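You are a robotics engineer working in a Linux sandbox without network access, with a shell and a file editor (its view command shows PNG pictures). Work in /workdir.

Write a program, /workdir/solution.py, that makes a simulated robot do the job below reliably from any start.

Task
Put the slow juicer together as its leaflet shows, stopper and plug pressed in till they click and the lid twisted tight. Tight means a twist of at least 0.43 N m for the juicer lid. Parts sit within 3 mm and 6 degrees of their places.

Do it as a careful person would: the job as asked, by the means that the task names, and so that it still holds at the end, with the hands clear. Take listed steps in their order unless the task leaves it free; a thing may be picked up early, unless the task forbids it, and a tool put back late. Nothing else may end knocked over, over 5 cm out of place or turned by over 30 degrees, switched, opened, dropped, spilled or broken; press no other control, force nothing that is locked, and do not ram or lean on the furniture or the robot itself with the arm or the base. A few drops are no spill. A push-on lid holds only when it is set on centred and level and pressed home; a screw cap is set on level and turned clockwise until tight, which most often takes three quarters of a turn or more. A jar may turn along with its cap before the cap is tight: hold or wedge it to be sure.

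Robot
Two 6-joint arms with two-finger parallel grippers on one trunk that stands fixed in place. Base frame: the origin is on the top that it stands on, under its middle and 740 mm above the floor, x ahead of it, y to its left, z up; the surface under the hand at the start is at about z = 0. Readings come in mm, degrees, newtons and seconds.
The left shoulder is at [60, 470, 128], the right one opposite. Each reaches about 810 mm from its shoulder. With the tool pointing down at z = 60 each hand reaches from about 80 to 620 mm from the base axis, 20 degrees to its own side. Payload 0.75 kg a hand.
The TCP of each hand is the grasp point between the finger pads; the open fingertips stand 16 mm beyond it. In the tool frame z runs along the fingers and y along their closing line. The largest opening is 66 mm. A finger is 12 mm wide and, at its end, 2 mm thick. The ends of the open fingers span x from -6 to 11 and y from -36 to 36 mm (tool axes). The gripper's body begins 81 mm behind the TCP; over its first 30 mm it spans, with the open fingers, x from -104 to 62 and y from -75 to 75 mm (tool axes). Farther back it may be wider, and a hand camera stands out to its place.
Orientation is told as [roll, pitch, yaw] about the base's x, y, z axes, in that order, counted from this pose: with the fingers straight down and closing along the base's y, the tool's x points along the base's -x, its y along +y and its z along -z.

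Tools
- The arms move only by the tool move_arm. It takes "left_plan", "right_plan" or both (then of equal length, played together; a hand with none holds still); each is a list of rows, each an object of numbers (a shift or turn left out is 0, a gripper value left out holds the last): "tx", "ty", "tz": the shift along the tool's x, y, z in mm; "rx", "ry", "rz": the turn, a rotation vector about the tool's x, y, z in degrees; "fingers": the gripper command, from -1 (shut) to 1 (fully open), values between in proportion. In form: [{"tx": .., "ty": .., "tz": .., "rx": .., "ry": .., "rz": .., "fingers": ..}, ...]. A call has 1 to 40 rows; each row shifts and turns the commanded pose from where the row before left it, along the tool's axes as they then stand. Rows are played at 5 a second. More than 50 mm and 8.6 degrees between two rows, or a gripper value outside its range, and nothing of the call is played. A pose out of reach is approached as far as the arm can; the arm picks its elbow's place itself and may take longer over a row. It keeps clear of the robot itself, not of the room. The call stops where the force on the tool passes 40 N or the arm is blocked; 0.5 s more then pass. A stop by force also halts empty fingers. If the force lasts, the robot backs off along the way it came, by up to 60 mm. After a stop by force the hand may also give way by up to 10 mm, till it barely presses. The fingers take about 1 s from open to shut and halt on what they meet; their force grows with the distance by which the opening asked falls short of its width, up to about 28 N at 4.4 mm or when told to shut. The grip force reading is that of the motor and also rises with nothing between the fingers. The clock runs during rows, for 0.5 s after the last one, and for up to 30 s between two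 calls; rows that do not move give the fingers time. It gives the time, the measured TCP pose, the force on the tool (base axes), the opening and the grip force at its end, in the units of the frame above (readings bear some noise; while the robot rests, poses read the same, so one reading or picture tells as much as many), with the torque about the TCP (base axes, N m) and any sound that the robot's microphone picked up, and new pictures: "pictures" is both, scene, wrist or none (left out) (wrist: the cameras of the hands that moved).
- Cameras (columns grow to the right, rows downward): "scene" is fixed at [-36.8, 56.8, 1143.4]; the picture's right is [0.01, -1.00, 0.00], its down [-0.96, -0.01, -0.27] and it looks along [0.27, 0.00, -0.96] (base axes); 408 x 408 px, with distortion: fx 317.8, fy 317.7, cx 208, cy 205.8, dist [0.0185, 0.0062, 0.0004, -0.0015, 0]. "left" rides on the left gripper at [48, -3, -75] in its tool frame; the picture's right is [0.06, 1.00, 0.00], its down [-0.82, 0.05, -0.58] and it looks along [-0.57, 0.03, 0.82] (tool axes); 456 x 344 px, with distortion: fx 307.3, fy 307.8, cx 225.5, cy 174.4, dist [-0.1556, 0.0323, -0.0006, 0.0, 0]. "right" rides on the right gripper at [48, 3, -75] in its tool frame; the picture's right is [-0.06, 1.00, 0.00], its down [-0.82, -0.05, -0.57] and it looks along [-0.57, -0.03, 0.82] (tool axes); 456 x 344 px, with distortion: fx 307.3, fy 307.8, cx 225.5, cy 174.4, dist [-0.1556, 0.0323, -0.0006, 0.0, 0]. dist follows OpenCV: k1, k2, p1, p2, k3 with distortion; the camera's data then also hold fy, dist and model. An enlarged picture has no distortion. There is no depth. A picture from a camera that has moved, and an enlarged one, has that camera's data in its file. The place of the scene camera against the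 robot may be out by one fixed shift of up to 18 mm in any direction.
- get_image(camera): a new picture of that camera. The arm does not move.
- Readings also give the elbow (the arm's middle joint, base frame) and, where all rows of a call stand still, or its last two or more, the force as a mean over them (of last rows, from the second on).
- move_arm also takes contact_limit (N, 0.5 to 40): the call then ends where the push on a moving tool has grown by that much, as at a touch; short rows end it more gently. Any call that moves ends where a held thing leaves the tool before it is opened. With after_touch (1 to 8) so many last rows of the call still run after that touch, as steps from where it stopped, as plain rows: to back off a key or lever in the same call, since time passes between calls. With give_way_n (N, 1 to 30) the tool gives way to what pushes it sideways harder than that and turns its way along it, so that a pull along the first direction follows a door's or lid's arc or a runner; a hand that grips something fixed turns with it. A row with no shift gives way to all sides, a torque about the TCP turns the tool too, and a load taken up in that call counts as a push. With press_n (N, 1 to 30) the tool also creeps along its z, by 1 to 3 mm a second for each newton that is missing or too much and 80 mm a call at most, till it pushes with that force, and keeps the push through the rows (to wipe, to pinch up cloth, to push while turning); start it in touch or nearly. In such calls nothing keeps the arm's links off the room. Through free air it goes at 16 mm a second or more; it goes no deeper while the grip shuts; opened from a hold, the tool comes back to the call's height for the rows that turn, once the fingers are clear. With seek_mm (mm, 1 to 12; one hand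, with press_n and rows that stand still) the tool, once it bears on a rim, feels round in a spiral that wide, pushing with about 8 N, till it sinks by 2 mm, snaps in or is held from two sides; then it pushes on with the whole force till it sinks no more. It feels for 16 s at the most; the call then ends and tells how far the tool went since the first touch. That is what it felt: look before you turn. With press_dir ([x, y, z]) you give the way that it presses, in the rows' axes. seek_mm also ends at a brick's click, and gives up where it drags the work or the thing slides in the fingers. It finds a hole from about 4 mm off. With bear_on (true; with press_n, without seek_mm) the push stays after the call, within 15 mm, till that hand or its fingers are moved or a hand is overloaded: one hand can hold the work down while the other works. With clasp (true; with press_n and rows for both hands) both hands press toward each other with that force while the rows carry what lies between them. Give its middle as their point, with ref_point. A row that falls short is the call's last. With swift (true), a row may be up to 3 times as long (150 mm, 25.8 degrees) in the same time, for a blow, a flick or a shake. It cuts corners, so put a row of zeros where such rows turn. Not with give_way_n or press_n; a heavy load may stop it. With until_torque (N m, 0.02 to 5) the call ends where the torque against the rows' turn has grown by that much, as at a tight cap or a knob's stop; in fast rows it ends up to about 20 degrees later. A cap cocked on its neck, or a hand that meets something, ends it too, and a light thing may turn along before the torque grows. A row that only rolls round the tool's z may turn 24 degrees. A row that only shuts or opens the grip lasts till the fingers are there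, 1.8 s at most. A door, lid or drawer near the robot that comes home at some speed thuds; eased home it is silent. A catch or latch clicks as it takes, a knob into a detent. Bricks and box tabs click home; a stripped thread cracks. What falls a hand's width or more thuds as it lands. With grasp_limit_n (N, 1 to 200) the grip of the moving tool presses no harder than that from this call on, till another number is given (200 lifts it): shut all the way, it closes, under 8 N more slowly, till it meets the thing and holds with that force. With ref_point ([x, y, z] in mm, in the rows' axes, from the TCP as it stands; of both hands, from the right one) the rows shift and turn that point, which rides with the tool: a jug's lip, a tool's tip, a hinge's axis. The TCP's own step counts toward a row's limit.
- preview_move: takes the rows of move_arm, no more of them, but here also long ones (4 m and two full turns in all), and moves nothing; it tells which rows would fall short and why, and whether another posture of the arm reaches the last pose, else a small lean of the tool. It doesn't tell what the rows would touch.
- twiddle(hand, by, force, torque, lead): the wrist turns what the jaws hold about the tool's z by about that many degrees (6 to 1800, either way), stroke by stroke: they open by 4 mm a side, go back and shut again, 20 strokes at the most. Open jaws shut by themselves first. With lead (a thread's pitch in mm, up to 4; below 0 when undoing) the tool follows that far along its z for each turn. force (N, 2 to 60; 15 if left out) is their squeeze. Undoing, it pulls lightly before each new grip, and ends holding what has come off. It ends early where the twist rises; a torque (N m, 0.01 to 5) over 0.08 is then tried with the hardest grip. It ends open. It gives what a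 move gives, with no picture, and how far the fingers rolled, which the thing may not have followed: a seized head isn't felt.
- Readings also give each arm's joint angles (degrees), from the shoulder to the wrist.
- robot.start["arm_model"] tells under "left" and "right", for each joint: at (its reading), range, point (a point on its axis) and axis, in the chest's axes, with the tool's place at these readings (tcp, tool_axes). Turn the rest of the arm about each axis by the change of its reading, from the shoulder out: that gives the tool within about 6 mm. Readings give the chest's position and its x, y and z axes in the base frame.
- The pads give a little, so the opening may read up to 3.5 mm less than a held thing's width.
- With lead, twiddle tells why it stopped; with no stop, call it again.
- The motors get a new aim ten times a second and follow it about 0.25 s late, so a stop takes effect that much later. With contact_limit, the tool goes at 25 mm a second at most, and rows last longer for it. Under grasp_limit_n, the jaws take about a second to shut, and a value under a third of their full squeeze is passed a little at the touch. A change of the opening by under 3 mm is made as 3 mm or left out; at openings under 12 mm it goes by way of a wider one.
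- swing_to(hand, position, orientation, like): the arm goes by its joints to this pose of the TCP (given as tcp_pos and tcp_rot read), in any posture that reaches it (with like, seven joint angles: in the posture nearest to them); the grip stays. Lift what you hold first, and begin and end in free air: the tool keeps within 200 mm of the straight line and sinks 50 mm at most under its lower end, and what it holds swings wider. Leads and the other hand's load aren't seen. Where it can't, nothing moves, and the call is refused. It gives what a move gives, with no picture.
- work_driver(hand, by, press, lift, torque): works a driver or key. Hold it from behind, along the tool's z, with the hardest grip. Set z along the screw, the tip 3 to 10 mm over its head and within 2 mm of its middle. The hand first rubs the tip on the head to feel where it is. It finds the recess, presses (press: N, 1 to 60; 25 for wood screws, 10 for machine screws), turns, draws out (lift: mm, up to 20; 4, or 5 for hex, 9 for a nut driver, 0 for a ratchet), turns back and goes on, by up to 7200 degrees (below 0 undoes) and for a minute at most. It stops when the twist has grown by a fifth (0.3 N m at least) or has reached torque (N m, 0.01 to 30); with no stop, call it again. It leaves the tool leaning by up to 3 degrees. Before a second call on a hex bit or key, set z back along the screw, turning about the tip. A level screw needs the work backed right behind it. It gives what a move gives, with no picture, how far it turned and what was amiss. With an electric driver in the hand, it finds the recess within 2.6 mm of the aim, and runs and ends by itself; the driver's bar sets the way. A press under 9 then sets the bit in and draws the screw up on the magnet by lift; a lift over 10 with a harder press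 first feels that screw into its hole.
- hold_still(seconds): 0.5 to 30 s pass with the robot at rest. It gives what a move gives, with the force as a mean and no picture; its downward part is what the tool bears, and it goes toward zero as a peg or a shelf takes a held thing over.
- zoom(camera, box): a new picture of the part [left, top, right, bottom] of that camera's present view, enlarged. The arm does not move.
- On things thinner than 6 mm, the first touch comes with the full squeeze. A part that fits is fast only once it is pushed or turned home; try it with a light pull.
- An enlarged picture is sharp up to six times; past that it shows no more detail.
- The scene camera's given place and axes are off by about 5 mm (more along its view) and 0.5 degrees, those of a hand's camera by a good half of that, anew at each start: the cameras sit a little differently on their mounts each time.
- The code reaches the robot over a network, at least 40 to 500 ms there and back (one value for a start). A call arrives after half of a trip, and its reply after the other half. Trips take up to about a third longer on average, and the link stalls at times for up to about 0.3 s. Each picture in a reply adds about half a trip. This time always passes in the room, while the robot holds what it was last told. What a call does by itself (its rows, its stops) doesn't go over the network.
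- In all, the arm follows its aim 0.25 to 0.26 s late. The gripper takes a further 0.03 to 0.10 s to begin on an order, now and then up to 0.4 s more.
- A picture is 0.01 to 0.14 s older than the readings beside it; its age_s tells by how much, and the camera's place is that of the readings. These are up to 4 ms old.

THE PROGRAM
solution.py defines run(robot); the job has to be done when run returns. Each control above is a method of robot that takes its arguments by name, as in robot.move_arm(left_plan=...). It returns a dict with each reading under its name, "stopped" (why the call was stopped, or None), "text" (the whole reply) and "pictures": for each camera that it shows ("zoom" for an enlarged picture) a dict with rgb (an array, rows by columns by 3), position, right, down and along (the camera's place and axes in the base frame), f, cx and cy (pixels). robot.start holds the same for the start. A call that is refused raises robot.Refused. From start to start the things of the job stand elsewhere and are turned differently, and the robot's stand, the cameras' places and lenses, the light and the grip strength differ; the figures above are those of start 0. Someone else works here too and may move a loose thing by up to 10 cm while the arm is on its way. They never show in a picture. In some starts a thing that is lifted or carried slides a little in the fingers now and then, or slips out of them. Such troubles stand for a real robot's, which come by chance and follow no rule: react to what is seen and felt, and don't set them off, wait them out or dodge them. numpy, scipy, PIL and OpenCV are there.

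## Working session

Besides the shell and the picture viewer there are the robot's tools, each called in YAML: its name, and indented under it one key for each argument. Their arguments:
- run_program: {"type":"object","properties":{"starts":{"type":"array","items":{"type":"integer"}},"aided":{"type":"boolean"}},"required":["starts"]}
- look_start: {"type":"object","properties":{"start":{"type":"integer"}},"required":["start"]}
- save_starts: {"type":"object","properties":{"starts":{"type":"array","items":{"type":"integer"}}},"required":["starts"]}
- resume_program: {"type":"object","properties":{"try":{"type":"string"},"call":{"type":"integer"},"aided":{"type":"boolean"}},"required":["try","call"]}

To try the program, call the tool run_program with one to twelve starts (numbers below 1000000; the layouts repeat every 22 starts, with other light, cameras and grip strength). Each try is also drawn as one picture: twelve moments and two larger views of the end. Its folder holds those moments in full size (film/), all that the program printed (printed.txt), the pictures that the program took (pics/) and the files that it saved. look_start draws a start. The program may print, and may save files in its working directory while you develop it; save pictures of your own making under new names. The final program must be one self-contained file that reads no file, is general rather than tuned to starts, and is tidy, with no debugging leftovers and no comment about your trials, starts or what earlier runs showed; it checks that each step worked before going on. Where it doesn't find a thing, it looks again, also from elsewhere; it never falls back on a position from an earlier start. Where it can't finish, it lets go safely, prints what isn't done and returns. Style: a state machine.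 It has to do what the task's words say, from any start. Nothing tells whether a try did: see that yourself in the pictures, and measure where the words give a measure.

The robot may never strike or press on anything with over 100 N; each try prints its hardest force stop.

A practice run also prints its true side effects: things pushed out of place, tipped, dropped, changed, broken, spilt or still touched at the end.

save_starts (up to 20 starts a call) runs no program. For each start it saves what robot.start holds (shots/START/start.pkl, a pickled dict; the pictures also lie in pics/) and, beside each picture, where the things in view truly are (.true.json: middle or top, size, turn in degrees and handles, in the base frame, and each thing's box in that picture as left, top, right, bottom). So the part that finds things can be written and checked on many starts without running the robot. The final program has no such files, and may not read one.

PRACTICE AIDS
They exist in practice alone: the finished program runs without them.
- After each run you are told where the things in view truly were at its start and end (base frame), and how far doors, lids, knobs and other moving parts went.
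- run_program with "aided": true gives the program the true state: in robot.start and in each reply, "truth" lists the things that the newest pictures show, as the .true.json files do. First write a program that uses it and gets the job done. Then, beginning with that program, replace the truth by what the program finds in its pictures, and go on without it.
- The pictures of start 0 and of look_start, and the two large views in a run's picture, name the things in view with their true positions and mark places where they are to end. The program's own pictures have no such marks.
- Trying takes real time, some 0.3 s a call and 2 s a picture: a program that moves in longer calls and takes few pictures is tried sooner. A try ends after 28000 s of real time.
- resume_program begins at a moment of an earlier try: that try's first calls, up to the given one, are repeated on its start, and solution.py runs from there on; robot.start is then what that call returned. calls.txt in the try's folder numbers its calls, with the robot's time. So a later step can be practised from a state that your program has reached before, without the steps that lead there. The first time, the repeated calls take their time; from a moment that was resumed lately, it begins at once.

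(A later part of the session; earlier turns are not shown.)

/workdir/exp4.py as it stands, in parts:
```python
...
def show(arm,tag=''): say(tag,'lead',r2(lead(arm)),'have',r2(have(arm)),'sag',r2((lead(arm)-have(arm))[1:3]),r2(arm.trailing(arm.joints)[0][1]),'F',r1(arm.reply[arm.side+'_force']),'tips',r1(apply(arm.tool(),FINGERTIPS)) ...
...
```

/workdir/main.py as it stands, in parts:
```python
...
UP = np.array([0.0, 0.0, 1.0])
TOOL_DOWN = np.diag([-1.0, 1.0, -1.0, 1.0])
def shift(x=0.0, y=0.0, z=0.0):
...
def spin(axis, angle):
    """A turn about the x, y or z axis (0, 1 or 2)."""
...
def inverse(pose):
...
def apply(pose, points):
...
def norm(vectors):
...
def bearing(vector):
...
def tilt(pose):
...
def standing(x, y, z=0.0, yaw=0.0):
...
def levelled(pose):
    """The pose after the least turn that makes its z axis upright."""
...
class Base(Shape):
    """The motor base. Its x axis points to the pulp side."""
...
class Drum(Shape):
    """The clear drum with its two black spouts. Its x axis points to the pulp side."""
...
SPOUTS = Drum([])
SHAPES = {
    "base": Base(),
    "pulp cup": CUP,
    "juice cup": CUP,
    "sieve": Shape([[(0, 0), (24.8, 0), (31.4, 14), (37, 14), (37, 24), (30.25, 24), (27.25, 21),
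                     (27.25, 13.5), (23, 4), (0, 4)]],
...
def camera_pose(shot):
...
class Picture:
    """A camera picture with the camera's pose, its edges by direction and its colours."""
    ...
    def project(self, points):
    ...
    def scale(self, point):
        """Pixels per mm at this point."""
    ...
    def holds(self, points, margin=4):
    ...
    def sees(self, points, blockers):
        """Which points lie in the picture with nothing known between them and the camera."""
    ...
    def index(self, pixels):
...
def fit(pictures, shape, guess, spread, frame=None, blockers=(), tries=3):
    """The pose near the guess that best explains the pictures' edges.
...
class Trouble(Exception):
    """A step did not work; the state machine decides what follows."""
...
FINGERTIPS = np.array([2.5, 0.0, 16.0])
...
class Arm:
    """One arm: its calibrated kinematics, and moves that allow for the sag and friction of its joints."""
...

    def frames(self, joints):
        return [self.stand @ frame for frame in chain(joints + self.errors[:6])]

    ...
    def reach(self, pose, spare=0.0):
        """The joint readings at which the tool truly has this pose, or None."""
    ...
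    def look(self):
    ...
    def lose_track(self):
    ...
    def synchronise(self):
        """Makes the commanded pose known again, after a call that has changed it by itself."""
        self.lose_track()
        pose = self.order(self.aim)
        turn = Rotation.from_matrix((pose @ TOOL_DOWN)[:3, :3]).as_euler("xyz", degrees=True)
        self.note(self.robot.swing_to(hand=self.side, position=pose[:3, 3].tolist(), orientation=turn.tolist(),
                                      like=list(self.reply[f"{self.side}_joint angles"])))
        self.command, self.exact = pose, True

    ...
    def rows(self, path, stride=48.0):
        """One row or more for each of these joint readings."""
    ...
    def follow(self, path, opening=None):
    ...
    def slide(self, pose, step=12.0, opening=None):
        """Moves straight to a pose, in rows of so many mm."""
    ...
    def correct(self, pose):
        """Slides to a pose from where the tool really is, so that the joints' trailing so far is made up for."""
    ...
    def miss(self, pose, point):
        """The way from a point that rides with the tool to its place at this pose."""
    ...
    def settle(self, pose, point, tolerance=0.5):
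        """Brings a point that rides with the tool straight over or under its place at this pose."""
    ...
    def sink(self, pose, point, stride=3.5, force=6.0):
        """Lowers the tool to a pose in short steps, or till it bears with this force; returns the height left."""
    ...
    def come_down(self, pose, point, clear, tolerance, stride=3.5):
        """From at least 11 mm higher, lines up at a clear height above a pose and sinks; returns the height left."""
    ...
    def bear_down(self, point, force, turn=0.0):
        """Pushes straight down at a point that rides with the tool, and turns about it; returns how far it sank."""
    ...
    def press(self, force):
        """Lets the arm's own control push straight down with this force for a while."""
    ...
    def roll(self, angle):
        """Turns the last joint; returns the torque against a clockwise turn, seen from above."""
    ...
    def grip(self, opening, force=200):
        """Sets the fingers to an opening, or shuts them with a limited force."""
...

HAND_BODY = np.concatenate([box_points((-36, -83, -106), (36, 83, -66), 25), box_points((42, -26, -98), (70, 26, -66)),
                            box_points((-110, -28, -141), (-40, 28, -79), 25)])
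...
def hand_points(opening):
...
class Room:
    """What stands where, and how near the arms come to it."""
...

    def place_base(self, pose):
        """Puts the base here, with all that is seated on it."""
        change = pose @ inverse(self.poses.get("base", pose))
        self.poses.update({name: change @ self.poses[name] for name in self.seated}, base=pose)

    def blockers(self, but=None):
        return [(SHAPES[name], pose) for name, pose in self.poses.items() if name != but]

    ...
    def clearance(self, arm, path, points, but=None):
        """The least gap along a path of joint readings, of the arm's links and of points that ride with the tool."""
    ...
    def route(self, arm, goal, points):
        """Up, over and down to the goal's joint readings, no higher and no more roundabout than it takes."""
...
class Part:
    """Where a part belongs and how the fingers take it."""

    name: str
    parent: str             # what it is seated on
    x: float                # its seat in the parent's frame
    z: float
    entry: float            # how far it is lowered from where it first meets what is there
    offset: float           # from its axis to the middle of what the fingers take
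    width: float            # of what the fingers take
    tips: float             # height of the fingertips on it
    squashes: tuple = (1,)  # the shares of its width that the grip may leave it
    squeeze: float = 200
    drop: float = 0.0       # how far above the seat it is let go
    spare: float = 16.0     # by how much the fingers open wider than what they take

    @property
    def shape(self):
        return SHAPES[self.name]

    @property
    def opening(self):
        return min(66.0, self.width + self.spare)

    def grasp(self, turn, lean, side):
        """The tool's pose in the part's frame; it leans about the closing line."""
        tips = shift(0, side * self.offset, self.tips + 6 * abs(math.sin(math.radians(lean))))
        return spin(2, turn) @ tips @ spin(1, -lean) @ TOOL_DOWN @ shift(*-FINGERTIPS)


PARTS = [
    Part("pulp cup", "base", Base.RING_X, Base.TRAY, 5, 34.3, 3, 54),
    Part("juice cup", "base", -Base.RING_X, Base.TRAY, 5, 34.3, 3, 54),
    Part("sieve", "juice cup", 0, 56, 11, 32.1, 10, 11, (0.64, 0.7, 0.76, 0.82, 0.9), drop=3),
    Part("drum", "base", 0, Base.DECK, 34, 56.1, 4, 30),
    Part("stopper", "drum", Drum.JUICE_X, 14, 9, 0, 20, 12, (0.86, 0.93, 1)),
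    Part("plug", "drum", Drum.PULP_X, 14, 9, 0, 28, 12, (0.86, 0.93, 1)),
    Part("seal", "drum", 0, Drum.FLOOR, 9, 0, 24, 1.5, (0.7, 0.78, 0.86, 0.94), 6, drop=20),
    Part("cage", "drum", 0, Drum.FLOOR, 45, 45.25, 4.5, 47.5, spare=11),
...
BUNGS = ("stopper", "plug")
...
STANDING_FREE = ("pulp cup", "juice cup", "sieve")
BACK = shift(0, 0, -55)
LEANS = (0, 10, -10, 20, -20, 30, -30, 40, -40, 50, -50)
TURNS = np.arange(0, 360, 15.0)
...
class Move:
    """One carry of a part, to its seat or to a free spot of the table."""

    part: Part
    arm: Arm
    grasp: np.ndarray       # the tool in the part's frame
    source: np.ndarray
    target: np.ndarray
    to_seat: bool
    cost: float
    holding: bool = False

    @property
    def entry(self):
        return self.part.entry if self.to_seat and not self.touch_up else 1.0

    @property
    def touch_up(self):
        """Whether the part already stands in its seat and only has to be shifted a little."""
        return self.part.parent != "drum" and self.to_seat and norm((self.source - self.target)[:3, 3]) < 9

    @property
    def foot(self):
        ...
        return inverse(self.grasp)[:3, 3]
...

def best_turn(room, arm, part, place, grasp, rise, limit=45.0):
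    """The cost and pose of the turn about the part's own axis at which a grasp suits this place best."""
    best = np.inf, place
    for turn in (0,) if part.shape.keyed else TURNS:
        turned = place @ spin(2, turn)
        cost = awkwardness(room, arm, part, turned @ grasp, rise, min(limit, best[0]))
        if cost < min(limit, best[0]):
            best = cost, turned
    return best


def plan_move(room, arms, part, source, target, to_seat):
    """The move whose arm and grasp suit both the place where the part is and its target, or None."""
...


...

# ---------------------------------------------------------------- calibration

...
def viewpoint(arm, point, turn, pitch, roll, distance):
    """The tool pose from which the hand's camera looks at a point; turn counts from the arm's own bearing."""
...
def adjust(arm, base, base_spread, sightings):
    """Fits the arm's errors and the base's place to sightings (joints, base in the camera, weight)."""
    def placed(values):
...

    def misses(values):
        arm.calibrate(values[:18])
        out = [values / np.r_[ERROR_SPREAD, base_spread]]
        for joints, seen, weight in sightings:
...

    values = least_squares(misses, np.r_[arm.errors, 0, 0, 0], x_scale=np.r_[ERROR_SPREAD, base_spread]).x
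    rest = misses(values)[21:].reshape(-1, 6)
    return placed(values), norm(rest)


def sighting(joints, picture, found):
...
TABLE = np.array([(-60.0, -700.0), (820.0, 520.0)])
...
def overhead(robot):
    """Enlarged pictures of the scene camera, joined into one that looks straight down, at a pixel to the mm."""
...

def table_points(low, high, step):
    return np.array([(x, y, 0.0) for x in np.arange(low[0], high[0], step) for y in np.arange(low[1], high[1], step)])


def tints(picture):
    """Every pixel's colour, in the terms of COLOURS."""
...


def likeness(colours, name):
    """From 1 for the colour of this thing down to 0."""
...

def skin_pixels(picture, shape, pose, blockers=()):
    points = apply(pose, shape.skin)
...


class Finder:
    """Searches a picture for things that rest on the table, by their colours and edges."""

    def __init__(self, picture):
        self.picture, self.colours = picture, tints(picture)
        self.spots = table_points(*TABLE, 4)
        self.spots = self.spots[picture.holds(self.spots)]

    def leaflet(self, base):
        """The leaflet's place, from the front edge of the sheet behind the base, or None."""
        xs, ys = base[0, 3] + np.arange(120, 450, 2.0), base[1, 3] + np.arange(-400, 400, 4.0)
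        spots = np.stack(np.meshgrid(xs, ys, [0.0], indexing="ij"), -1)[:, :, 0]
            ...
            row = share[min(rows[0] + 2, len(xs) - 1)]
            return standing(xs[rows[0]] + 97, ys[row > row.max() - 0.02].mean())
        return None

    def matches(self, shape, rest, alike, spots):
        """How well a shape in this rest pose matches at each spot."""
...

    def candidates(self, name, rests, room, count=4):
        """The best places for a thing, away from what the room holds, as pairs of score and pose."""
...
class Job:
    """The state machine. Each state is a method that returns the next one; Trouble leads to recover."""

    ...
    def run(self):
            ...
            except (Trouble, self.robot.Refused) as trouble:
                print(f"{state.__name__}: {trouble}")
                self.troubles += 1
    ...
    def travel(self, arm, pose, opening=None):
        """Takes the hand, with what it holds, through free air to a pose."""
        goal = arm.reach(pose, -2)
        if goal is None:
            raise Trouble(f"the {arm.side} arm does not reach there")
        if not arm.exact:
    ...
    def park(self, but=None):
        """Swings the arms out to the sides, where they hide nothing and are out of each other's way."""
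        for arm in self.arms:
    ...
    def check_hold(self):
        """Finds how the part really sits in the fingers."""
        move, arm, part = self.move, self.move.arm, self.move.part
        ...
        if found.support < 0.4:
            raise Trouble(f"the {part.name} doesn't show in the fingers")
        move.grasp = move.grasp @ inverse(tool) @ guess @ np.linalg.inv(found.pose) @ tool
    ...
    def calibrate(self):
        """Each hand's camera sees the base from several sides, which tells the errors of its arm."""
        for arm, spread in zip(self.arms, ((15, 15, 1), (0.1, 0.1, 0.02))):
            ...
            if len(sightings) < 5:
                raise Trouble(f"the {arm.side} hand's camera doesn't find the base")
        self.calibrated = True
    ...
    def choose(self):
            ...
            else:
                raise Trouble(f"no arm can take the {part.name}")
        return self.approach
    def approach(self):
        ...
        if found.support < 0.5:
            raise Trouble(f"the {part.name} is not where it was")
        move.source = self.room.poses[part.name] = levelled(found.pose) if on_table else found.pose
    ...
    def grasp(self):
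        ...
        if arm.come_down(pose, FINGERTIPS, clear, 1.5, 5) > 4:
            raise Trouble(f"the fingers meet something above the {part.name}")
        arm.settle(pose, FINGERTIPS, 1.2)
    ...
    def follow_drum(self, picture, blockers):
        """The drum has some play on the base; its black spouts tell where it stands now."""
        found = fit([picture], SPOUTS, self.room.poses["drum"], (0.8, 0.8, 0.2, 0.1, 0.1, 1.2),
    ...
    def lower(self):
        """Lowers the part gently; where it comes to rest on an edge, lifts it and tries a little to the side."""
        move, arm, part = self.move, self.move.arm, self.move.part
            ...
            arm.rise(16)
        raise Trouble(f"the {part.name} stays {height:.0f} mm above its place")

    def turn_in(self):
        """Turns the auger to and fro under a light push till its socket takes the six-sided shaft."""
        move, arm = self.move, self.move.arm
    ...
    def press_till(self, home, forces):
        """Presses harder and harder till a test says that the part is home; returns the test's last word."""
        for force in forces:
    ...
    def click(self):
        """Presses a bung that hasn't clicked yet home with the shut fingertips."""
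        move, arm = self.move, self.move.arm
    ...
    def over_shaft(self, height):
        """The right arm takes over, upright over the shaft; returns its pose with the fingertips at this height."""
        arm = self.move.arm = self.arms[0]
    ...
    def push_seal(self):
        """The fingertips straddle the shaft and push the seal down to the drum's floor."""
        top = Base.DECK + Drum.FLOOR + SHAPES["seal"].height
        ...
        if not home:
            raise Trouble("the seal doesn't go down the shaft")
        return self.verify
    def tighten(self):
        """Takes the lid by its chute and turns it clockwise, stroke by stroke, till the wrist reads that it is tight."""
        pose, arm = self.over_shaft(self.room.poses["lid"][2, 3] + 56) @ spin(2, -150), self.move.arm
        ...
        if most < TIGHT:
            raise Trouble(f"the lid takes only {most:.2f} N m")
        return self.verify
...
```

```bash
cd /workdir; python - <<'E'
s=open('src/f_parts.py').read()
a=s.index('    Part("seal"'); b=s.index("]\nBUNGS")
s=s[:a]+'''    Part("seal", "base", 0, 110, 9, 0, 24, 1.5, (0.7, 0.78, 0.86, 0.94), 6, drop=20),
    Part("cage", "base", 0, 110, 45, 45.25, 4.5, 47.5, spare=11),
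    Part("strainer", "base", 0, 110, 55, 39.25, 4.5, 57),
    Part("auger", "base", 0, 119, 52, 0, 13.5, 58),
    Part("lid", "base", 0, 145.3, 9, 0, 43.4, 69, drop=3),
    Part("hopper", "base", 0, 225, 12, 45.75, 4.5, 27),
    Part("pusher", "base", 0, 194.3, 66, 0, 24.6, 60),
'''+s[b:]
s=s.replace('LEANS = (0, 10, -10, 20, -20, 30, -30, 40, -40, 50, -50)','LEANS = (0, 10, -10, 20, -20, 30, -30, 40, -40, 50, -50, 60, -60, 125, -125, 140, -140)')
s=s.replace('''    cost: float
    holding: bool = False
''','''    cost: float
    touch_up: bool = False  # the part stands in its seat under a spout and is only shifted a little
    holding: bool = False
''')
a=s.index('    @property\n    def touch_up'); b=s.index('    @property\n    def foot')
s=s[:a]+s[b:]
a=s.index("def plan_move"); b=s.index("# ---------------------------------------------------------------- calibration")
s=s[:a]+'''def plan_move(room, arms, part, source, target, to_seat, limit=20.0):
    """The move whose arm and grasp suit both the place where the part is and its target, or None."""
    best, least = None, (tilt(source) + tilt(target)) / 2
    for lean, arm, side, turn in itertools.product(LEANS, arms, (1, -1) if part.offset else (1,),
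                                                   TURNS if part.shape.keyed else (0,)):
        grasp, cost = part.grasp(turn, lean, side), ((abs(lean) - least) / 20) ** 2
        if cost >= limit or (part.offset and abs(lean) > 60):
            continue
        picking, taken = best_turn(room, arm, part, source, grasp, 30, limit - cost)
        if cost + picking < limit:
            rise = part.entry + 22 if to_seat else 28
            putting, put = best_turn(room, arm, part, target, grasp, rise, limit - cost - picking)
            if cost + picking + putting < limit:
                limit = cost + picking + putting
                best = Move(part, arm, grasp, taken, put, to_seat, limit)
    return best


def free_spots(room, part, near):
    """Places on the table with room for the part and the fingers, well apart, the nearest to a point first."""
    spots = table_points((130, -400), (580, 330), 20)
    gaps = np.min([room.gaps(spots + (0, 0, z), part.name, table=False) for z in (8, 45)], axis=0)
    spots = spots[gaps > part.shape.bound + 20]
    while len(spots):
        spot = spots[np.argmin(norm(spots[:, :2] - near[:2]))]
        spots = spots[norm(spots - spot) > 45]
        yield standing(*spot, bearing(room.poses["base"][:, 0]))


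def plan(room, arms, part):
    """The part's next move: to its seat, or first to a spot where it stands better for that."""
    source, seat = room.poses[part.name], shift(0, 0, part.drop) @ room.seat(part)
    best = plan_move(room, arms, part, source, seat, True)
    limit = best.cost - 6 if best else 36.0
    rests = [rest for rest in part.shape.rests() if abs(tilt(rest) - 90) < 15] if tilt(source) > 140 else [np.eye(4)]
    for spot in itertools.islice(free_spots(room, part, (source + seat)[:3, 3] / 2), 24):
        if limit < 4:
            break
        for rest, yaw in itertools.product(rests, range(0, 360, 60) if tilt(source) > 140 else (0,)):
            onward = plan_move(room, arms, part, spot, seat, True, min(limit, 20))
            move = onward and plan_move(room, arms, part, source, spot @ spin(2, yaw) @ rest, False,
                                        min(limit - onward.cost, 24))
            if move:
                best, limit = move, move.cost + onward.cost - 4
    return best


'''+s[b:]
s=s.replace('''def best_turn(room, arm, part, place, grasp, rise, limit=45.0):
    """The cost and pose of the turn about the part's own axis at which a grasp suits this place best."""
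    best = np.inf, place
    for turn in (0,) if part.shape.keyed else TURNS:
        turned = place @ spin(2, turn)
''','''def best_turn(room, arm, part, place, grasp, rise, limit=45.0):
    """The cost and pose of the turn about the part's own axis at which a grasp suits this place best."""
    best, lying = (np.inf, place), 45 < tilt(place) < 135
    if lying:
        place = place @ spin(2, bearing(place[2, :2]))
    for turn in (0,) if part.shape.keyed else (0, 180) if lying else TURNS:
        turned = place @ spin(2, turn)
''')
open('src/f_parts.py','w').write(s)

s=open('src/g_scene.py').read()
a=s.index("def table_points"); b=s.index("def tints")
tp=s[a:b]; s=s[:a]+s[b:]
e=open('src/e_room.py').read().replace("HAND_BODY = ",tp+"HAND_BODY = ",1); open('src/e_room.py','w').write(e)
a=s.index("def skin_pixels"); b=s.index("class Finder")
s=s[:a]+s[b:]
s=s.replace('''    def __init__(self, picture):
        self.picture, self.colours = picture, tints(picture)
        self.spots = table_points(*TABLE, 4)
        self.spots = self.spots[picture.holds(self.spots)]
''','''    def __init__(self, picture, room):
        self.picture, self.room, self.colours = picture, room, tints(picture)
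''')
s=s.replace('''    def leaflet(self, base):
        """The leaflet's place, from the front edge of the sheet behind the base, or None."""
''','''    def leaflet(self):
        """The leaflet's place, from the front edge of the sheet behind the base, or None."""
        base = self.room.poses["base"]
''').replace("xs[rows[0]] + 97","xs[rows[0]] + 92")
a=s.index("    def candidates")
s=s[:a]+'''    def colour(self, name, pose):
        """How well the picture has the thing's colour where it would show."""
        skin = apply(pose, SHAPES[name].skin)
        skin = skin[self.picture.sees(skin, [(SHAPES[name], pose), *self.room.blockers(name)])]
        return likeness(self.colours[self.picture.index(self.picture.project(skin))], name).sum() / (len(skin) + 3)

    def confirm(self, name, guess):
        """The score and pose of a thing that rests near the guess; one with a front and a back is tried both ways."""
        shape, found = SHAPES[name], []
        frame = shift(*apply(guess, (0, 0, shape.height / 2)))
        spread = (3, 3, 0, 0, 0, 5 * (shape.keyed or 1 < tilt(guess) < 179))
        for turn in (0, 180) if shape.keyed else (0,):
            best = fit([self.picture], shape, guess @ spin(2, turn), spread, frame, self.room.blockers(name))
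            found.append((best.merit * (0.4 + self.colour(name, best.pose)), best.pose))
        return max(found, key=first)

    def candidates(self, name, rests, spots, count=4):
        """The best places for a thing among these spots, as pairs of score and pose."""
        picture, shape, alike = self.picture, SHAPES[name], likeness(self.colours, name)
        spots, guesses = spots[picture.holds(spots)], []
        for rest in rests if len(spots) else ():
            middle = apply(rest, (0, 0, shape.height / 2))
            width = 1 + int(min(2 * shape.radius, 110) * picture.scale(spots.mean(0)))
            promise = cv2.blur(alike, (width, width))[picture.index(picture.project(spots + middle[2] * UP))]
            yaws = range(0, 180, 12) if shape.keyed else range(0, 360, 15) if 1 < tilt(rest) < 179 else (0,)
            hopeful, own = spots[np.argsort(-promise)[:12000 if len(yaws) == 1 else 3000]], []
            for yaw in yaws:
                pose = spin(2, yaw) @ shift(-middle[0], -middle[1]) @ rest
                scores = self.matches(shape, pose, alike, hopeful)
                for _ in range(count):
                    best = np.argmax(scores)
                    own.append((scores[best], shift(*hopeful[best]) @ pose))
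                    scores[norm(hopeful - hopeful[best]) < shape.radius / 2] = 0
            guesses += sorted(own, key=first)[-count:]
        return sorted((self.confirm(name, guess) for _, guess in guesses), key=first, reverse=True)

    def find(self, names, spots, toppled):
        """Puts into the room those of these parts that show at one of the spots, the surest first."""
        room, found = self.room, []
        spots = spots[room.gaps(spots + 6 * UP, table=False, fixtures=False) > 0]
        for name in names:
            rests = SHAPES[name].rests()[:None if toppled else 1]
            found += [(score - 0.03 * (tilt(pose) > 1), name, pose) for score, pose in self.candidates(name, rests, spots)]
        for score, name, pose in sorted(found, key=first, reverse=True):
            inside = room.gaps(apply(pose, SHAPES[name].skin), table=False, fixtures=False) < -2
            if score > self.SURE and name not in room.poses and inside.mean() < 0.1:
                room.poses[name] = pose


'''
s=s.replace('''    def __init__(self, picture, room):''','''    SURE = 0.33

    def __init__(self, picture, room):''')
s=s.replace('''def tints(''','''def first(items):
    return items[0]


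def tints(''')
open('src/g_scene.py','w').write(s)
E
cat > src/h_job.py <<'E'
# ---------------------------------------------------------------- the job

CALIBRATION_VIEWS = ((0, 0, 0, 260), (70, 15, 0, 250), (-70, 15, 0, 250), (150, 35, 0, 240), (0, 10, 25, 220),
                     (0, 10, -25, 220), (-150, 45, 10, 240), (100, 30, -20, 200), (-100, 30, 20, 200), (0, -12, 0, 190))
PARKING = (60, 85, 20)          # how far out the idle arms are swung, in the order in which it is tried
TIGHT, TIGHTEST = 0.52, 0.66    # N m on the lid as the wrist reads it, friction allowed for: enough, and the aim
PATIENCE = 9                    # troubles with one part before the job is given up
HOPS = [(radius * math.cos(2.4 * k), radius * math.sin(2.4 * k), (0, 2, -2, 3.5, -3.5)[k % 5])
        for k, radius in enumerate(0.75 * np.sqrt(np.arange(12)))]


class Job:
    """The state machine. Each state is a method that returns the next one; Trouble leads to recover."""

    def __init__(self, robot):
        self.robot = robot
        self.arms = [Arm(robot, "right"), Arm(robot, "left")]
        self.room = Room()
        self.scene_error = np.eye(4)
        self.calibrated = False
        self.move = None
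        self.troubles = 0
        self.fastened = set()

    def run(self):
        state = self.survey
        while state:
            try:
                state = state()
            except (Trouble, self.robot.Refused) as trouble:
                print(f"{state.__name__}: {trouble}")
                self.troubles += 1
                state = self.recover if self.troubles < PATIENCE else self.give_up if self.troubles < PATIENCE + 3 else None
        for part in PARTS:
            if part.name not in self.room.seated:
                print(f"Not done: the {part.name} is not in its place.")

    @property
    def next_part(self):
        return next((part for part in PARTS if part.name not in self.room.seated), None)

    @property
    def missing(self):
        return [part.name for part in PARTS if part.name not in self.room.poses]

    # ---- ways

    def travel(self, arm, pose, opening=None):
        """Takes the hand, with what it holds, through free air to a pose."""
        goal = arm.reach(pose, -2)
        if goal is None:
            raise Trouble(f"the {arm.side} arm does not reach there")
        arm.synchronise()
        points = hand_points(max(arm.opening, opening or 0))
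        if self.move and self.move.holding and self.move.arm is arm:
            points = np.r_[points, apply(inverse(self.move.grasp), self.move.part.shape.points[::5])]
        arm.trim = np.zeros(6)
        arm.follow(self.room.route(arm, goal, points), opening)

    def park(self, but=None, swing=PARKING[0]):
        """Swings the arms out to the sides, where they hide nothing and are out of each other's way."""
        for arm in self.arms:
            pose = arm.shoulder @ spin(2, swing * arm.outward) @ shift(400, 0, 192) @ TOOL_DOWN
            if arm is not but and norm(arm.miss(pose, FINGERTIPS)) > 40:
                self.travel(arm, pose)

    def back_off(self, arm, opening):
        """Stops pushing, opens the fingers and draws them away."""
        arm.synchronise()
        arm.bear_down(FINGERTIPS, 0)
        here = arm.tool()
        arm.grip(opening)
        arm.slide(here @ shift(0, 0, -25), 5)
        arm.slide(here @ BACK, 10)

    def over_shaft(self, height):
        """The right arm takes over, upright over the shaft; returns its pose with the fingertips at this height."""
        arm = self.move.arm = self.arms[0]
        self.park(but=arm)
        base = self.room.poses["base"][:3, 3]
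        return standing(*base + UP * (height + FINGERTIPS[2]), bearing(base - arm.shoulder[:3, 3])) @ TOOL_DOWN

    # ---- looks

    def view(self, arms, point, turn, pitch, roll, distance):
        """Takes a hand's camera to about this view of a point; returns its arm, or None if none gets there."""
        arms = sorted(arms, key=lambda arm: norm(point - arm.shoulder[:3, 3]))
        for more, arm in itertools.product((0, 10, 20, 30), arms):
            pose = viewpoint(arm, point, turn, pitch + more, roll, distance)
            joints = arm.reach(pose, 3)
            if joints is not None and self.room.clearance(arm, [joints], hand_points(66)) > 35:
                self.park(but=arm)
                self.travel(arm, pose, 66)
                return arm
        return None

    def locate(self, picture, name, guess, spread):
        """The part's pose near the guess in a picture, or None if its edges and colour don't show there."""
        shape = SHAPES[name]
        found = fit([picture], shape, guess, spread, shift(*guess[:3, 3]), self.room.blockers(name))
        coloured = shape.clear or Finder(picture, self.room).colour(name, found.pose) > 0.12
        return found.pose if coloured and found.support > (0.36 if shape.clear else 0.52) else None

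    def check_hold(self):
        """Finds how the part really sits in the fingers."""
        move, arm, part = self.move, self.move.arm, self.move.part
        picture, tool = arm.look(), arm.tool()
        enough = 0.42 if part.shape.clear else 0.55
        for spread in ((1, 1, 2, 2.5, 2.5, 3.5), (5, 2, 6, 7, 12, 8), (5, 2, 6, 7, 30, 8)):
            squashes = [tool @ np.diag([1, share, 1, 1]) @ inverse(move.grasp) for share in part.squashes]
            found, guess = max(((fit([picture], part.shape, guess, spread, tool @ shift(0, 0, 12)), guess)
                                for guess in squashes), key=lambda pair: pair[0].merit)
            if found.support > enough or arm.empty:
                break
        if found.support < (enough if arm.empty else enough - 0.1):
            raise Trouble(f"the {part.name} doesn't show in the fingers")
        move.grasp = move.grasp @ inverse(tool) @ guess @ np.linalg.inv(found.pose) @ tool
        return picture

    def off_seat(self, part):
        """How far the part is beside and above its seat, and how much it is tilted."""
        off = inverse(self.room.seat(part)) @ self.room.poses[part.name]
        return norm(off[:2, 3]), off[2, 3], tilt(off)

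    # ---- states: finding

    def survey(self):
        """The scene camera finds the base and the loose parts; where one is missing, the arms step aside."""
        room = self.room
        for swing in PARKING:
            self.park(swing=swing)
            shot = overhead(self.robot)
            finder = Finder(Picture(shot, self.scene_error @ camera_pose(shot)), room)
            if "base" not in room.poses and not self.find_base(finder):
                continue
            for name, pose in list(room.poses.items()):
                if name not in ("base", *room.seated) and finder.confirm(name, pose)[0] < Finder.SURE:
                    del room.poses[name]
            spots = table_points(*TABLE, 4)
            if not self.calibrated:
                finder.find(self.missing, spots, toppled=False)
            finder.find(self.missing, spots, toppled=True)
            if not self.missing or self.move and self.missing == [self.move.part.name] and self.near_juicer():
                break
        if "base" not in room.poses:
            raise Trouble("the scene camera doesn't find the base")
        return self.choose if self.calibrated else self.calibrate

    def near_juicer(self):
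        return norm((self.move.last_seen - self.room.poses["base"][:3, 3])[:2]) < 180

    def find_base(self, finder):
        """Finds the base, whose size also tells the scene camera's height, and the leaflet behind it."""
        score, pose = finder.candidates("base", [np.eye(4)], table_points((150, -350), (600, 250), 4))[0]
        if score < 0.55:
            return False
        pose = pose @ spin(2, 180 * (pose[1, 0] > 0))
        pose = fit([finder.picture], SHAPES["base"], pose, (5, 5, 12, 0, 0, 1)).pose
        self.scene_error = shift(0, 0, -pose[2, 3])
        finder.picture.pose = self.scene_error @ finder.picture.pose
        self.room.poses["base"] = self.scene_error @ pose
        leaflet = finder.leaflet()
        if leaflet is not None:
            self.room.leaflet = leaflet
        return True

    def calibrate(self):
        """Each hand's camera sees the base from several sides, which tells the errors of its arm."""
        room, base_shape = self.room, SHAPES["base"]
        for arm, spread in zip(self.arms, ((15, 15, 1), (0.1, 0.1, 0.02))):
            start, sightings = room.poses["base"], []
            for view in CALIBRATION_VIEWS:
                base = room.poses["base"]
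                if not self.view([arm], apply(base, (0, 0, 90)), *view):
                    continue
                picture, blockers = arm.look(), room.blockers("base")
                doubt = np.array([18, 18, 8, 2.5, 2.5, 3]) * (1 if len(sightings) < 3 else 0.4)
                found = fit([picture], base_shape, base, doubt, base @ shift(0, 0, 100), blockers, 5)
                found = fit([picture], base_shape, found.pose, (3, 3, 3, 1, 1, 1), blockers=blockers)
                if found.support > 0.55:
                    sightings.append(sighting(arm.joints, picture, found))
                    change = adjust(arm, start, spread, sightings) @ inverse(base)
                    room.shift_all(change)
                    self.scene_error = change @ self.scene_error
            if len(sightings) < 5:
                raise Trouble(f"the {arm.side} hand's camera doesn't find the base")
        self.calibrated = True
        return self.survey

    def search(self):
        """The hands' cameras look for a part that the scene camera doesn't find: at its seat, then all round."""
        room, part = self.room, self.next_part
        seat, base = room.seat(part), room.poses["base"]
        for turn in (0, 90):
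            arm = self.view(self.arms, seat[:3, 3] + part.shape.height / 2 * UP, turn, 0, 0, 210)
            picture = arm and arm.look()
            for height in (0, part.drop + part.entry / 2, part.drop + part.entry) if arm else ():
                pose = self.locate(picture, part.name, shift(0, 0, height) @ seat, (6, 6, 7, 9, 9, 3))
                if pose is not None:
                    room.poses[part.name] = pose
                    return self.choose
        for x, y in ((0, 0), (-150, -130), (150, -130), (-150, 130), (150, 130), (330, 0), (-330, 0), (330, 200)):
            arm = self.view(self.arms, apply(base, (x, y, 0)), 0, 0, 0, 400)
            if arm:
                Finder(arm.look(), room).find([part.name], room.resting_spots(), toppled=True)
            if part.name in room.poses:
                return self.choose
        raise Trouble(f"the {part.name} is nowhere to be seen")

    # ---- states: carrying

    def choose(self):
        part = self.next_part
        if part is None:
            self.park()
            return None
        if part.name not in self.room.poses:
            return self.search
        move = plan(self.room, self.arms, part)
        if move is None:
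            del self.room.poses[part.name]
            raise Trouble(f"no arm can take the {part.name}")
        self.move = move
        move.touch_up = part.name in STANDING_FREE and "drum" in self.room.seated and self.off_seat(part)[0] < 10
        return self.approach

    def approach(self):
        """Takes the hand near the part and has a close look at it."""
        room, move, arm, part = self.room, self.move, self.move.arm, self.move.part
        self.park(but=arm)
        self.travel(arm, move.source @ move.grasp @ BACK, part.opening)
        picture, toppled = arm.look(), tilt(move.source) > 45
        on_table = move.source[2, 3] < 5 and not toppled
        spread = (7, 7, 1.5, 0.5, 0.5, 3 * part.shape.keyed) if on_table else (3, 3, 2, 3, 3, 2 + 6 * toppled)
        pose = self.locate(picture, part.name, move.source, spread)
        if pose is None:
            del room.poses[part.name]
            raise Trouble(f"the {part.name} is not where it was")
        move.source = room.poses[part.name] = levelled(pose) if on_table else pose
        return self.judge() or self.grasp

    def grasp(self):
        move, arm, part = self.move, self.move.arm, self.move.part
        pose = move.source @ move.grasp
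        clear = apply(move.source, part.shape.points)[:, 2].max() - apply(pose, FINGERTIPS)[2] + 5
        before = pose
        if part.offset and tilt(move.source) > 45:
            before = shift(*move.source[:3, 2] * (part.shape.height - part.tips + 6)) @ pose
        arm.slide(shift(0, 0, clear + 14) @ before)
        if arm.come_down(before, FINGERTIPS, clear, 1.5, 5) > 4:
            raise Trouble(f"the fingers meet something above the {part.name}")
        if before is not pose:
            arm.correct(pose)
        arm.settle(pose, FINGERTIPS, 1.2)
        arm.grip(0, part.squeeze)
        move.grasp, move.holding = inverse(move.source) @ arm.tool(), True
        del self.room.poses[part.name]
        arm.rise(10 if move.touch_up else 30)
        return self.carry

    def carry(self):
        move, arm, part = self.move, self.move.arm, self.move.part
        self.check_hold()
        if not move.touch_up:
            hover = move.entry + (40 if part.name in BUNGS else 22)
            cost, move.target = best_turn(self.room, arm, part, move.target, move.grasp, hover)
            if cost == np.inf:
                return self.put_aside
            self.travel(arm, move.tool(hover))
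            picture = self.check_hold()
            if move.to_seat and part.name in BUNGS:
                self.follow_drum(picture, [(part.shape, arm.tool() @ inverse(move.grasp))])
                move.target[:2, 3] = self.room.seat(part)[:2, 3]
                arm.slide(move.tool(move.entry + 18))
        arm.sounds = ""
        return self.lower

    def follow_drum(self, picture, blockers):
        """The drum has some play on the base; its black spouts tell where it stands now."""
        found = fit([picture], SPOUTS, self.room.poses["drum"], (0.8, 0.8, 0.2, 0.1, 0.1, 1.2),
                    blockers=self.room.blockers("drum") + blockers)
        if found.support > 0.4 and found.seen > 0.15:
            self.room.poses["drum"] = found.pose

    def lower(self):
        """Lowers the part gently; where it comes to rest on an edge, lifts it and tries a little to the side."""
        move, arm, part = self.move, self.move.arm, self.move.part
        height = move.entry
        for x, y, turn in HOPS[:None if move.to_seat and not move.touch_up else 1]:
            place = shift(x, y) @ move.target @ spin(2, turn * part.shape.keyed)
            height = arm.come_down(place @ move.grasp, move.foot, height + 3, 0.4)
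            if part.name == "auger" and move.to_seat and 3 < height < 30:
                height = self.turn_in()
            if height < 3 or not move.to_seat or move.touch_up:
                return self.release
            arm.rise(16)
            self.check_hold()
        raise Trouble(f"the {part.name} stays {height:.0f} mm above its place")

    def turn_in(self):
        """Turns the auger to and fro under a light push till its socket takes the six-sided shaft."""
        move, arm = self.move, self.move.arm
        start = move.height()
        for turn in [6] * 6 + [-6] * 12:
            move.target = move.target @ spin(2, turn)
            arm.bear_down(move.foot, 6, turn)
            if move.height() < start - 2.5:
                arm.bear_down(move.foot, 0)
                return arm.sink(move.tool(), move.foot)
        return move.height()

    def release(self):
        """Lets go; a push fit is first pushed as far as the grip bears."""
        move, arm, part = self.move, self.move.arm, self.move.part
        if move.to_seat and part.name in BUNGS and self.press_till(self.clicked, (10, 14, 18)):
            self.fastened.add(part.name)
        if move.to_seat and part.name == "seal":
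            arm.grip(0)
            self.press_till(lambda: move.height() < -10, (10, 14, 18, 20))
        move.holding = False
        self.room.poses[part.name] = shift(0, 0, -part.drop * move.to_seat) @ move.target
        self.back_off(arm, part.opening)
        return self.verify if move.to_seat else self.choose

    def put_aside(self):
        """Sets a part that is held badly down on a free spot of the table."""
        move, arm, part = self.move, self.move.arm, self.move.part
        for spot in free_spots(self.room, part, move.last_seen):
            cost, move.target = best_turn(self.room, arm, part, spot, move.grasp, 45)
            if cost < 15:
                break
        else:
            raise Trouble(f"there is no room to set the {part.name} down")
        move.to_seat = False
        self.travel(arm, move.tool(45))
        arm.come_down(move.tool(), move.foot, 27, 2.0)
        move.holding = False
        self.back_off(arm, part.opening)
        raise Trouble(f"the {part.name} has to be taken anew")

    # ---- states: fastening

    def clicked(self):
        return "snap" in self.move.arm.sounds

    def press_till(self, home, forces):
        """Presses harder and harder till a test says that the part is home; returns the test's last word."""
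        for force in forces:
            if home():
                break
            self.move.arm.press(force)
        return home()

    def click(self):
        """Presses a bung that hasn't clicked yet home with the shut fingertips."""
        move, arm, part = self.move, self.move.arm, self.move.part
        pose = arm.tool()
        corner = FINGERTIPS + (np.clip(-60 * pose[2, 0], -5, 5), 0, 0)
        top = np.r_[self.room.poses[part.name][:2, 3], self.room.seat(part)[2, 3] + part.shape.height]
        pose = shift(*top - apply(pose, corner) - 2 * UP) @ pose
        arm.slide(shift(0, 0, 26) @ pose, opening=0)
        arm.come_down(pose, corner, 11, 0.8)
        home = self.press_till(self.clicked, (14, 18, 22, 26, 30, 30))
        self.back_off(arm, 0)
        if not home:
            raise Trouble(f"the {part.name} doesn't click")
        self.fastened.add(part.name)
        return self.verify

    def push_seal(self):
        """The fingertips straddle the shaft and push the seal down to the drum's floor."""
        part = self.move.part
        pose = self.over_shaft(part.z + part.shape.height - 2) @ shift(-FINGERTIPS[0])
        arm = self.move.arm
        self.travel(arm, shift(0, 0, 45) @ pose, 18)
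        arm.come_down(pose, FINGERTIPS, 27, 0.5)
        home = self.press_till(lambda: arm.miss(pose, FINGERTIPS)[2] > -3.6, (12, 16, 20, 23, 26, 28, 30, 30))
        self.back_off(arm, 30)
        if not home:
            raise Trouble("the seal doesn't go down the shaft")
        self.room.poses["seal"] = self.room.seat(part)
        self.fastened.add("seal")
        return self.verify

    def tighten(self):
        """Takes the lid by its chute and turns it clockwise, stroke by stroke, till the wrist reads that it is tight."""
        pose = self.over_shaft(self.move.part.z + 56) @ spin(2, -150)
        arm, axis, most = self.move.arm, (0, 0, FINGERTIPS[2]), 0.0
        self.travel(arm, shift(0, 0, 58) @ pose, 66)
        arm.come_down(pose, axis, 41, 1.0, 7)
        for stroke in range(5):
            arm.settle(pose, axis)
            arm.grip(0)
            turned, slipped, torque, peak = 0, 0, 0.0, 0.0
            while peak < TIGHTEST and slipped < 4 and turned < 290:
                step = 3 if max(most, peak) > 0.25 else 12
                turned, torque = turned + step, arm.roll(step)
                slipped, peak = (slipped + 1) * (peak > max(torque, 0.25)), max(peak, torque)
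            most = max(most, peak)
            arm.roll(-2 * torque)
            arm.grip(66)
            if most >= max(TIGHT, TIGHTEST - 0.05 * stroke):
                break
            arm.roll(-turned)
        self.back_off(arm, 66)
        if most < TIGHT:
            raise Trouble(f"the lid takes only {most:.2f} N m")
        self.fastened.add("lid")
        return self.verify

    # ---- states: checking

    def judge(self):
        """The state that follows for a part seen at its seat; None if it has to be taken and put in anew."""
        part = self.move.part
        beside, above, slant = self.off_seat(part)
        fasten = {"stopper": self.click, "plug": self.click, "seal": self.push_seal, "lid": self.tighten}.get(part.name)
        if part.name in self.fastened:
            return self.accept if beside < 5 and abs(above) < 5 else None
        if fasten:
            return fasten if beside < 3.5 and -4 < above < part.drop + 5 and slant < 8 - 4 * (part.name == "lid") else None
        play = 3.5 if part.name not in STANDING_FREE else 3.0 if self.move.touch_up else 2.0 + 0.4 * self.troubles
        return self.accept if beside < play and abs(above) < 3 and slant < 4 else None

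    def verify(self):
        """Looks at the part that the hand has just let go."""
        room, part = self.room, self.move.part
        loose = part.drop if part.name == "seal" and part.name not in self.fastened else 0
        guess = shift(0, 0, loose / 2) @ room.poses.pop(part.name)
        pose = self.locate(self.move.arm.look(), part.name, guess, (2, 2, 2.5 + loose / 3, 2, 2, 1.5 * part.shape.keyed))
        if pose is None:
            raise Trouble(f"the {part.name} doesn't show in its place")
        room.poses[part.name] = pose
        state = self.judge()
        if state is None:
            print("verify: the {} is {:.1f} mm beside and {:.1f} mm above its place, tilted by {:.0f} degrees"
                  .format(part.name, *self.off_seat(part)))
            self.fastened.discard(part.name)
            self.troubles += 1
        return state or (self.choose if self.troubles < PATIENCE else self.give_up)

    def accept(self):
        """Counts the part as seated. The sieve is light, so it is looked at again after the presses beside it."""
        room, part = self.room, self.move.part
        seat = room.seat(part)
        if part.name in STANDING_FREE:
            seat[:2, 3] = room.poses[part.name][:2, 3]
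        room.poses[part.name] = seat
        room.seated.add(part.name)
        room.seated -= {"plug": {"sieve"}, "pusher": {"sieve", "pulp cup"}}.get(part.name, set())
        self.troubles = 0
        return self.choose

    # ---- states: when something has gone wrong

    def recover(self):
        """Goes on with a part that is still in the fingers; else clears the hand and looks at everything again."""
        move = self.move
        for arm in self.arms:
            arm.synchronise()
        if move and move.holding and not move.arm.empty:
            move.setbacks += 1
            if not move.touch_up:
                over_seat = norm(move.arm.miss(move.tool(), move.foot)[:2]) < 15
                move.arm.rise(float(np.clip((move.entry + 22 - move.height()) * over_seat, 10, 90)))
                return self.carry if move.setbacks < 3 else self.put_aside
            return self.release
        if move:
            move.last_seen, move.holding = apply(move.arm.tool(), move.foot), False
            if self.room.clearance(move.arm, [move.arm.joints], hand_points(66)) < 25 or move.arm.opening < 10:
                move.arm.grip(max(move.part.opening, move.arm.opening))
                move.arm.rise(40)
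        return self.survey

    def give_up(self):
        """Sets down what is held and clears the hands."""
        for arm in self.arms:
            arm.synchronise()
        if self.move and self.move.holding and not self.move.arm.empty:
            return self.put_aside
        self.park()
        return None


def run(robot):
    Job(robot).run()
E
python - <<'E'
s=open('/workdir/src/d_arm.py').read()
s=s.replace('''        """Makes the commanded pose known again, after a call that has changed it by itself."""
        self.lose_track()
''','''        """Makes the commanded pose known again, if a call has changed it by itself."""
        if self.exact:
            return
        self.lose_track()
''')
s=s.replace('''    def frames(self, joints):''','''    @property
    def empty(self):
        return self.opening < 0.8

    def frames(self, joints):''')
open('/workdir/src/d_arm.py','w').write(s)
s=open('/workdir/src/f_parts.py').read()
s=s.replace('''    holding: bool = False
''','''    holding: bool = False
    setbacks: int = 0
    last_seen: np.ndarray = None

    def __post_init__(self):
        self.last_seen = self.source[:3, 3]
''')
s=s.replace('''    rest = misses(values)[21:].reshape(-1, 6)
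    return placed(values), norm(rest)''','''    arm.calibrate(values[:18])
    return placed(values)''')
open('/workdir/src/f_parts.py','w').write(s)
s=open('/workdir/src/e_room.py').read()
a=s.index("    def place_base"); b=s.index("    def blockers")
s=s[:a]+'''    def shift_all(self, change):
        self.poses = {name: change @ pose for name, pose in self.poses.items()}
        self.leaflet = change @ self.leaflet

    def resting_spots(self):
        """Where a part that has fallen may lie: on the table, and on the level faces of the juicer."""
        spots, square = [table_points(*TABLE, 4)], table_points((-180, -72), (180, 72), 3)
        radius = norm(square)
        faces = [(Base.TRAY, radius > 67), (Base.DECK + Drum.FLOOR * ("drum" in self.seated), radius < 54)]
        spots += [apply(self.poses["base"], square[inside] + height * UP) for height, inside in faces]
        return np.concatenate(spots)

'''+s[b:]
open('/workdir/src/e_room.py','w').write(s)
E
./build.sh; python -m pyflakes main.py 2>/dev/null | head; cat t_plan.py
```

```text
from dbg import *
import time
for k in range(12):
    S=pickle.load(open(f'/workdir/runs/004_start{k}/survey.pkl','rb')); st=pickle.load(open(f'/workdir/shots/{k}/start.pkl','rb'))
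    class R: start=st
    arms=[Arm(R,'right'),Arm(R,'left')]; room=Room(); T=S['truth']
    for n,f in FULL.items():
        if f in T: room.poses[n]=tpose(T[f])
    room.leaflet=standing(*T['juicer leaflet']['centre'][:2]) if 'juicer leaflet' in T else room.leaflet
    out=[];t0=time.time()
    for p in PARTS:
        if p.name not in room.poses: out.append(p.name+'?'); room.poses[p.name]=room.seat(p); room.seated.add(p.name); continue
        m=plan_move(room,arms,p,room.poses[p.name],shift(0,0,p.drop)@room.seat(p),True)
        out.append('%s%.0f/%.0f'%(m.arm.side[0],180-tilt(m.grasp),m.cost) if m else 'NONE '+p.name)
        room.poses[p.name]=room.seat(p); room.seated.add(p.name)
    print(k,room.poses['base'][:2,3],' '.join(out),'%.1fs'%(time.time()-t0))
```

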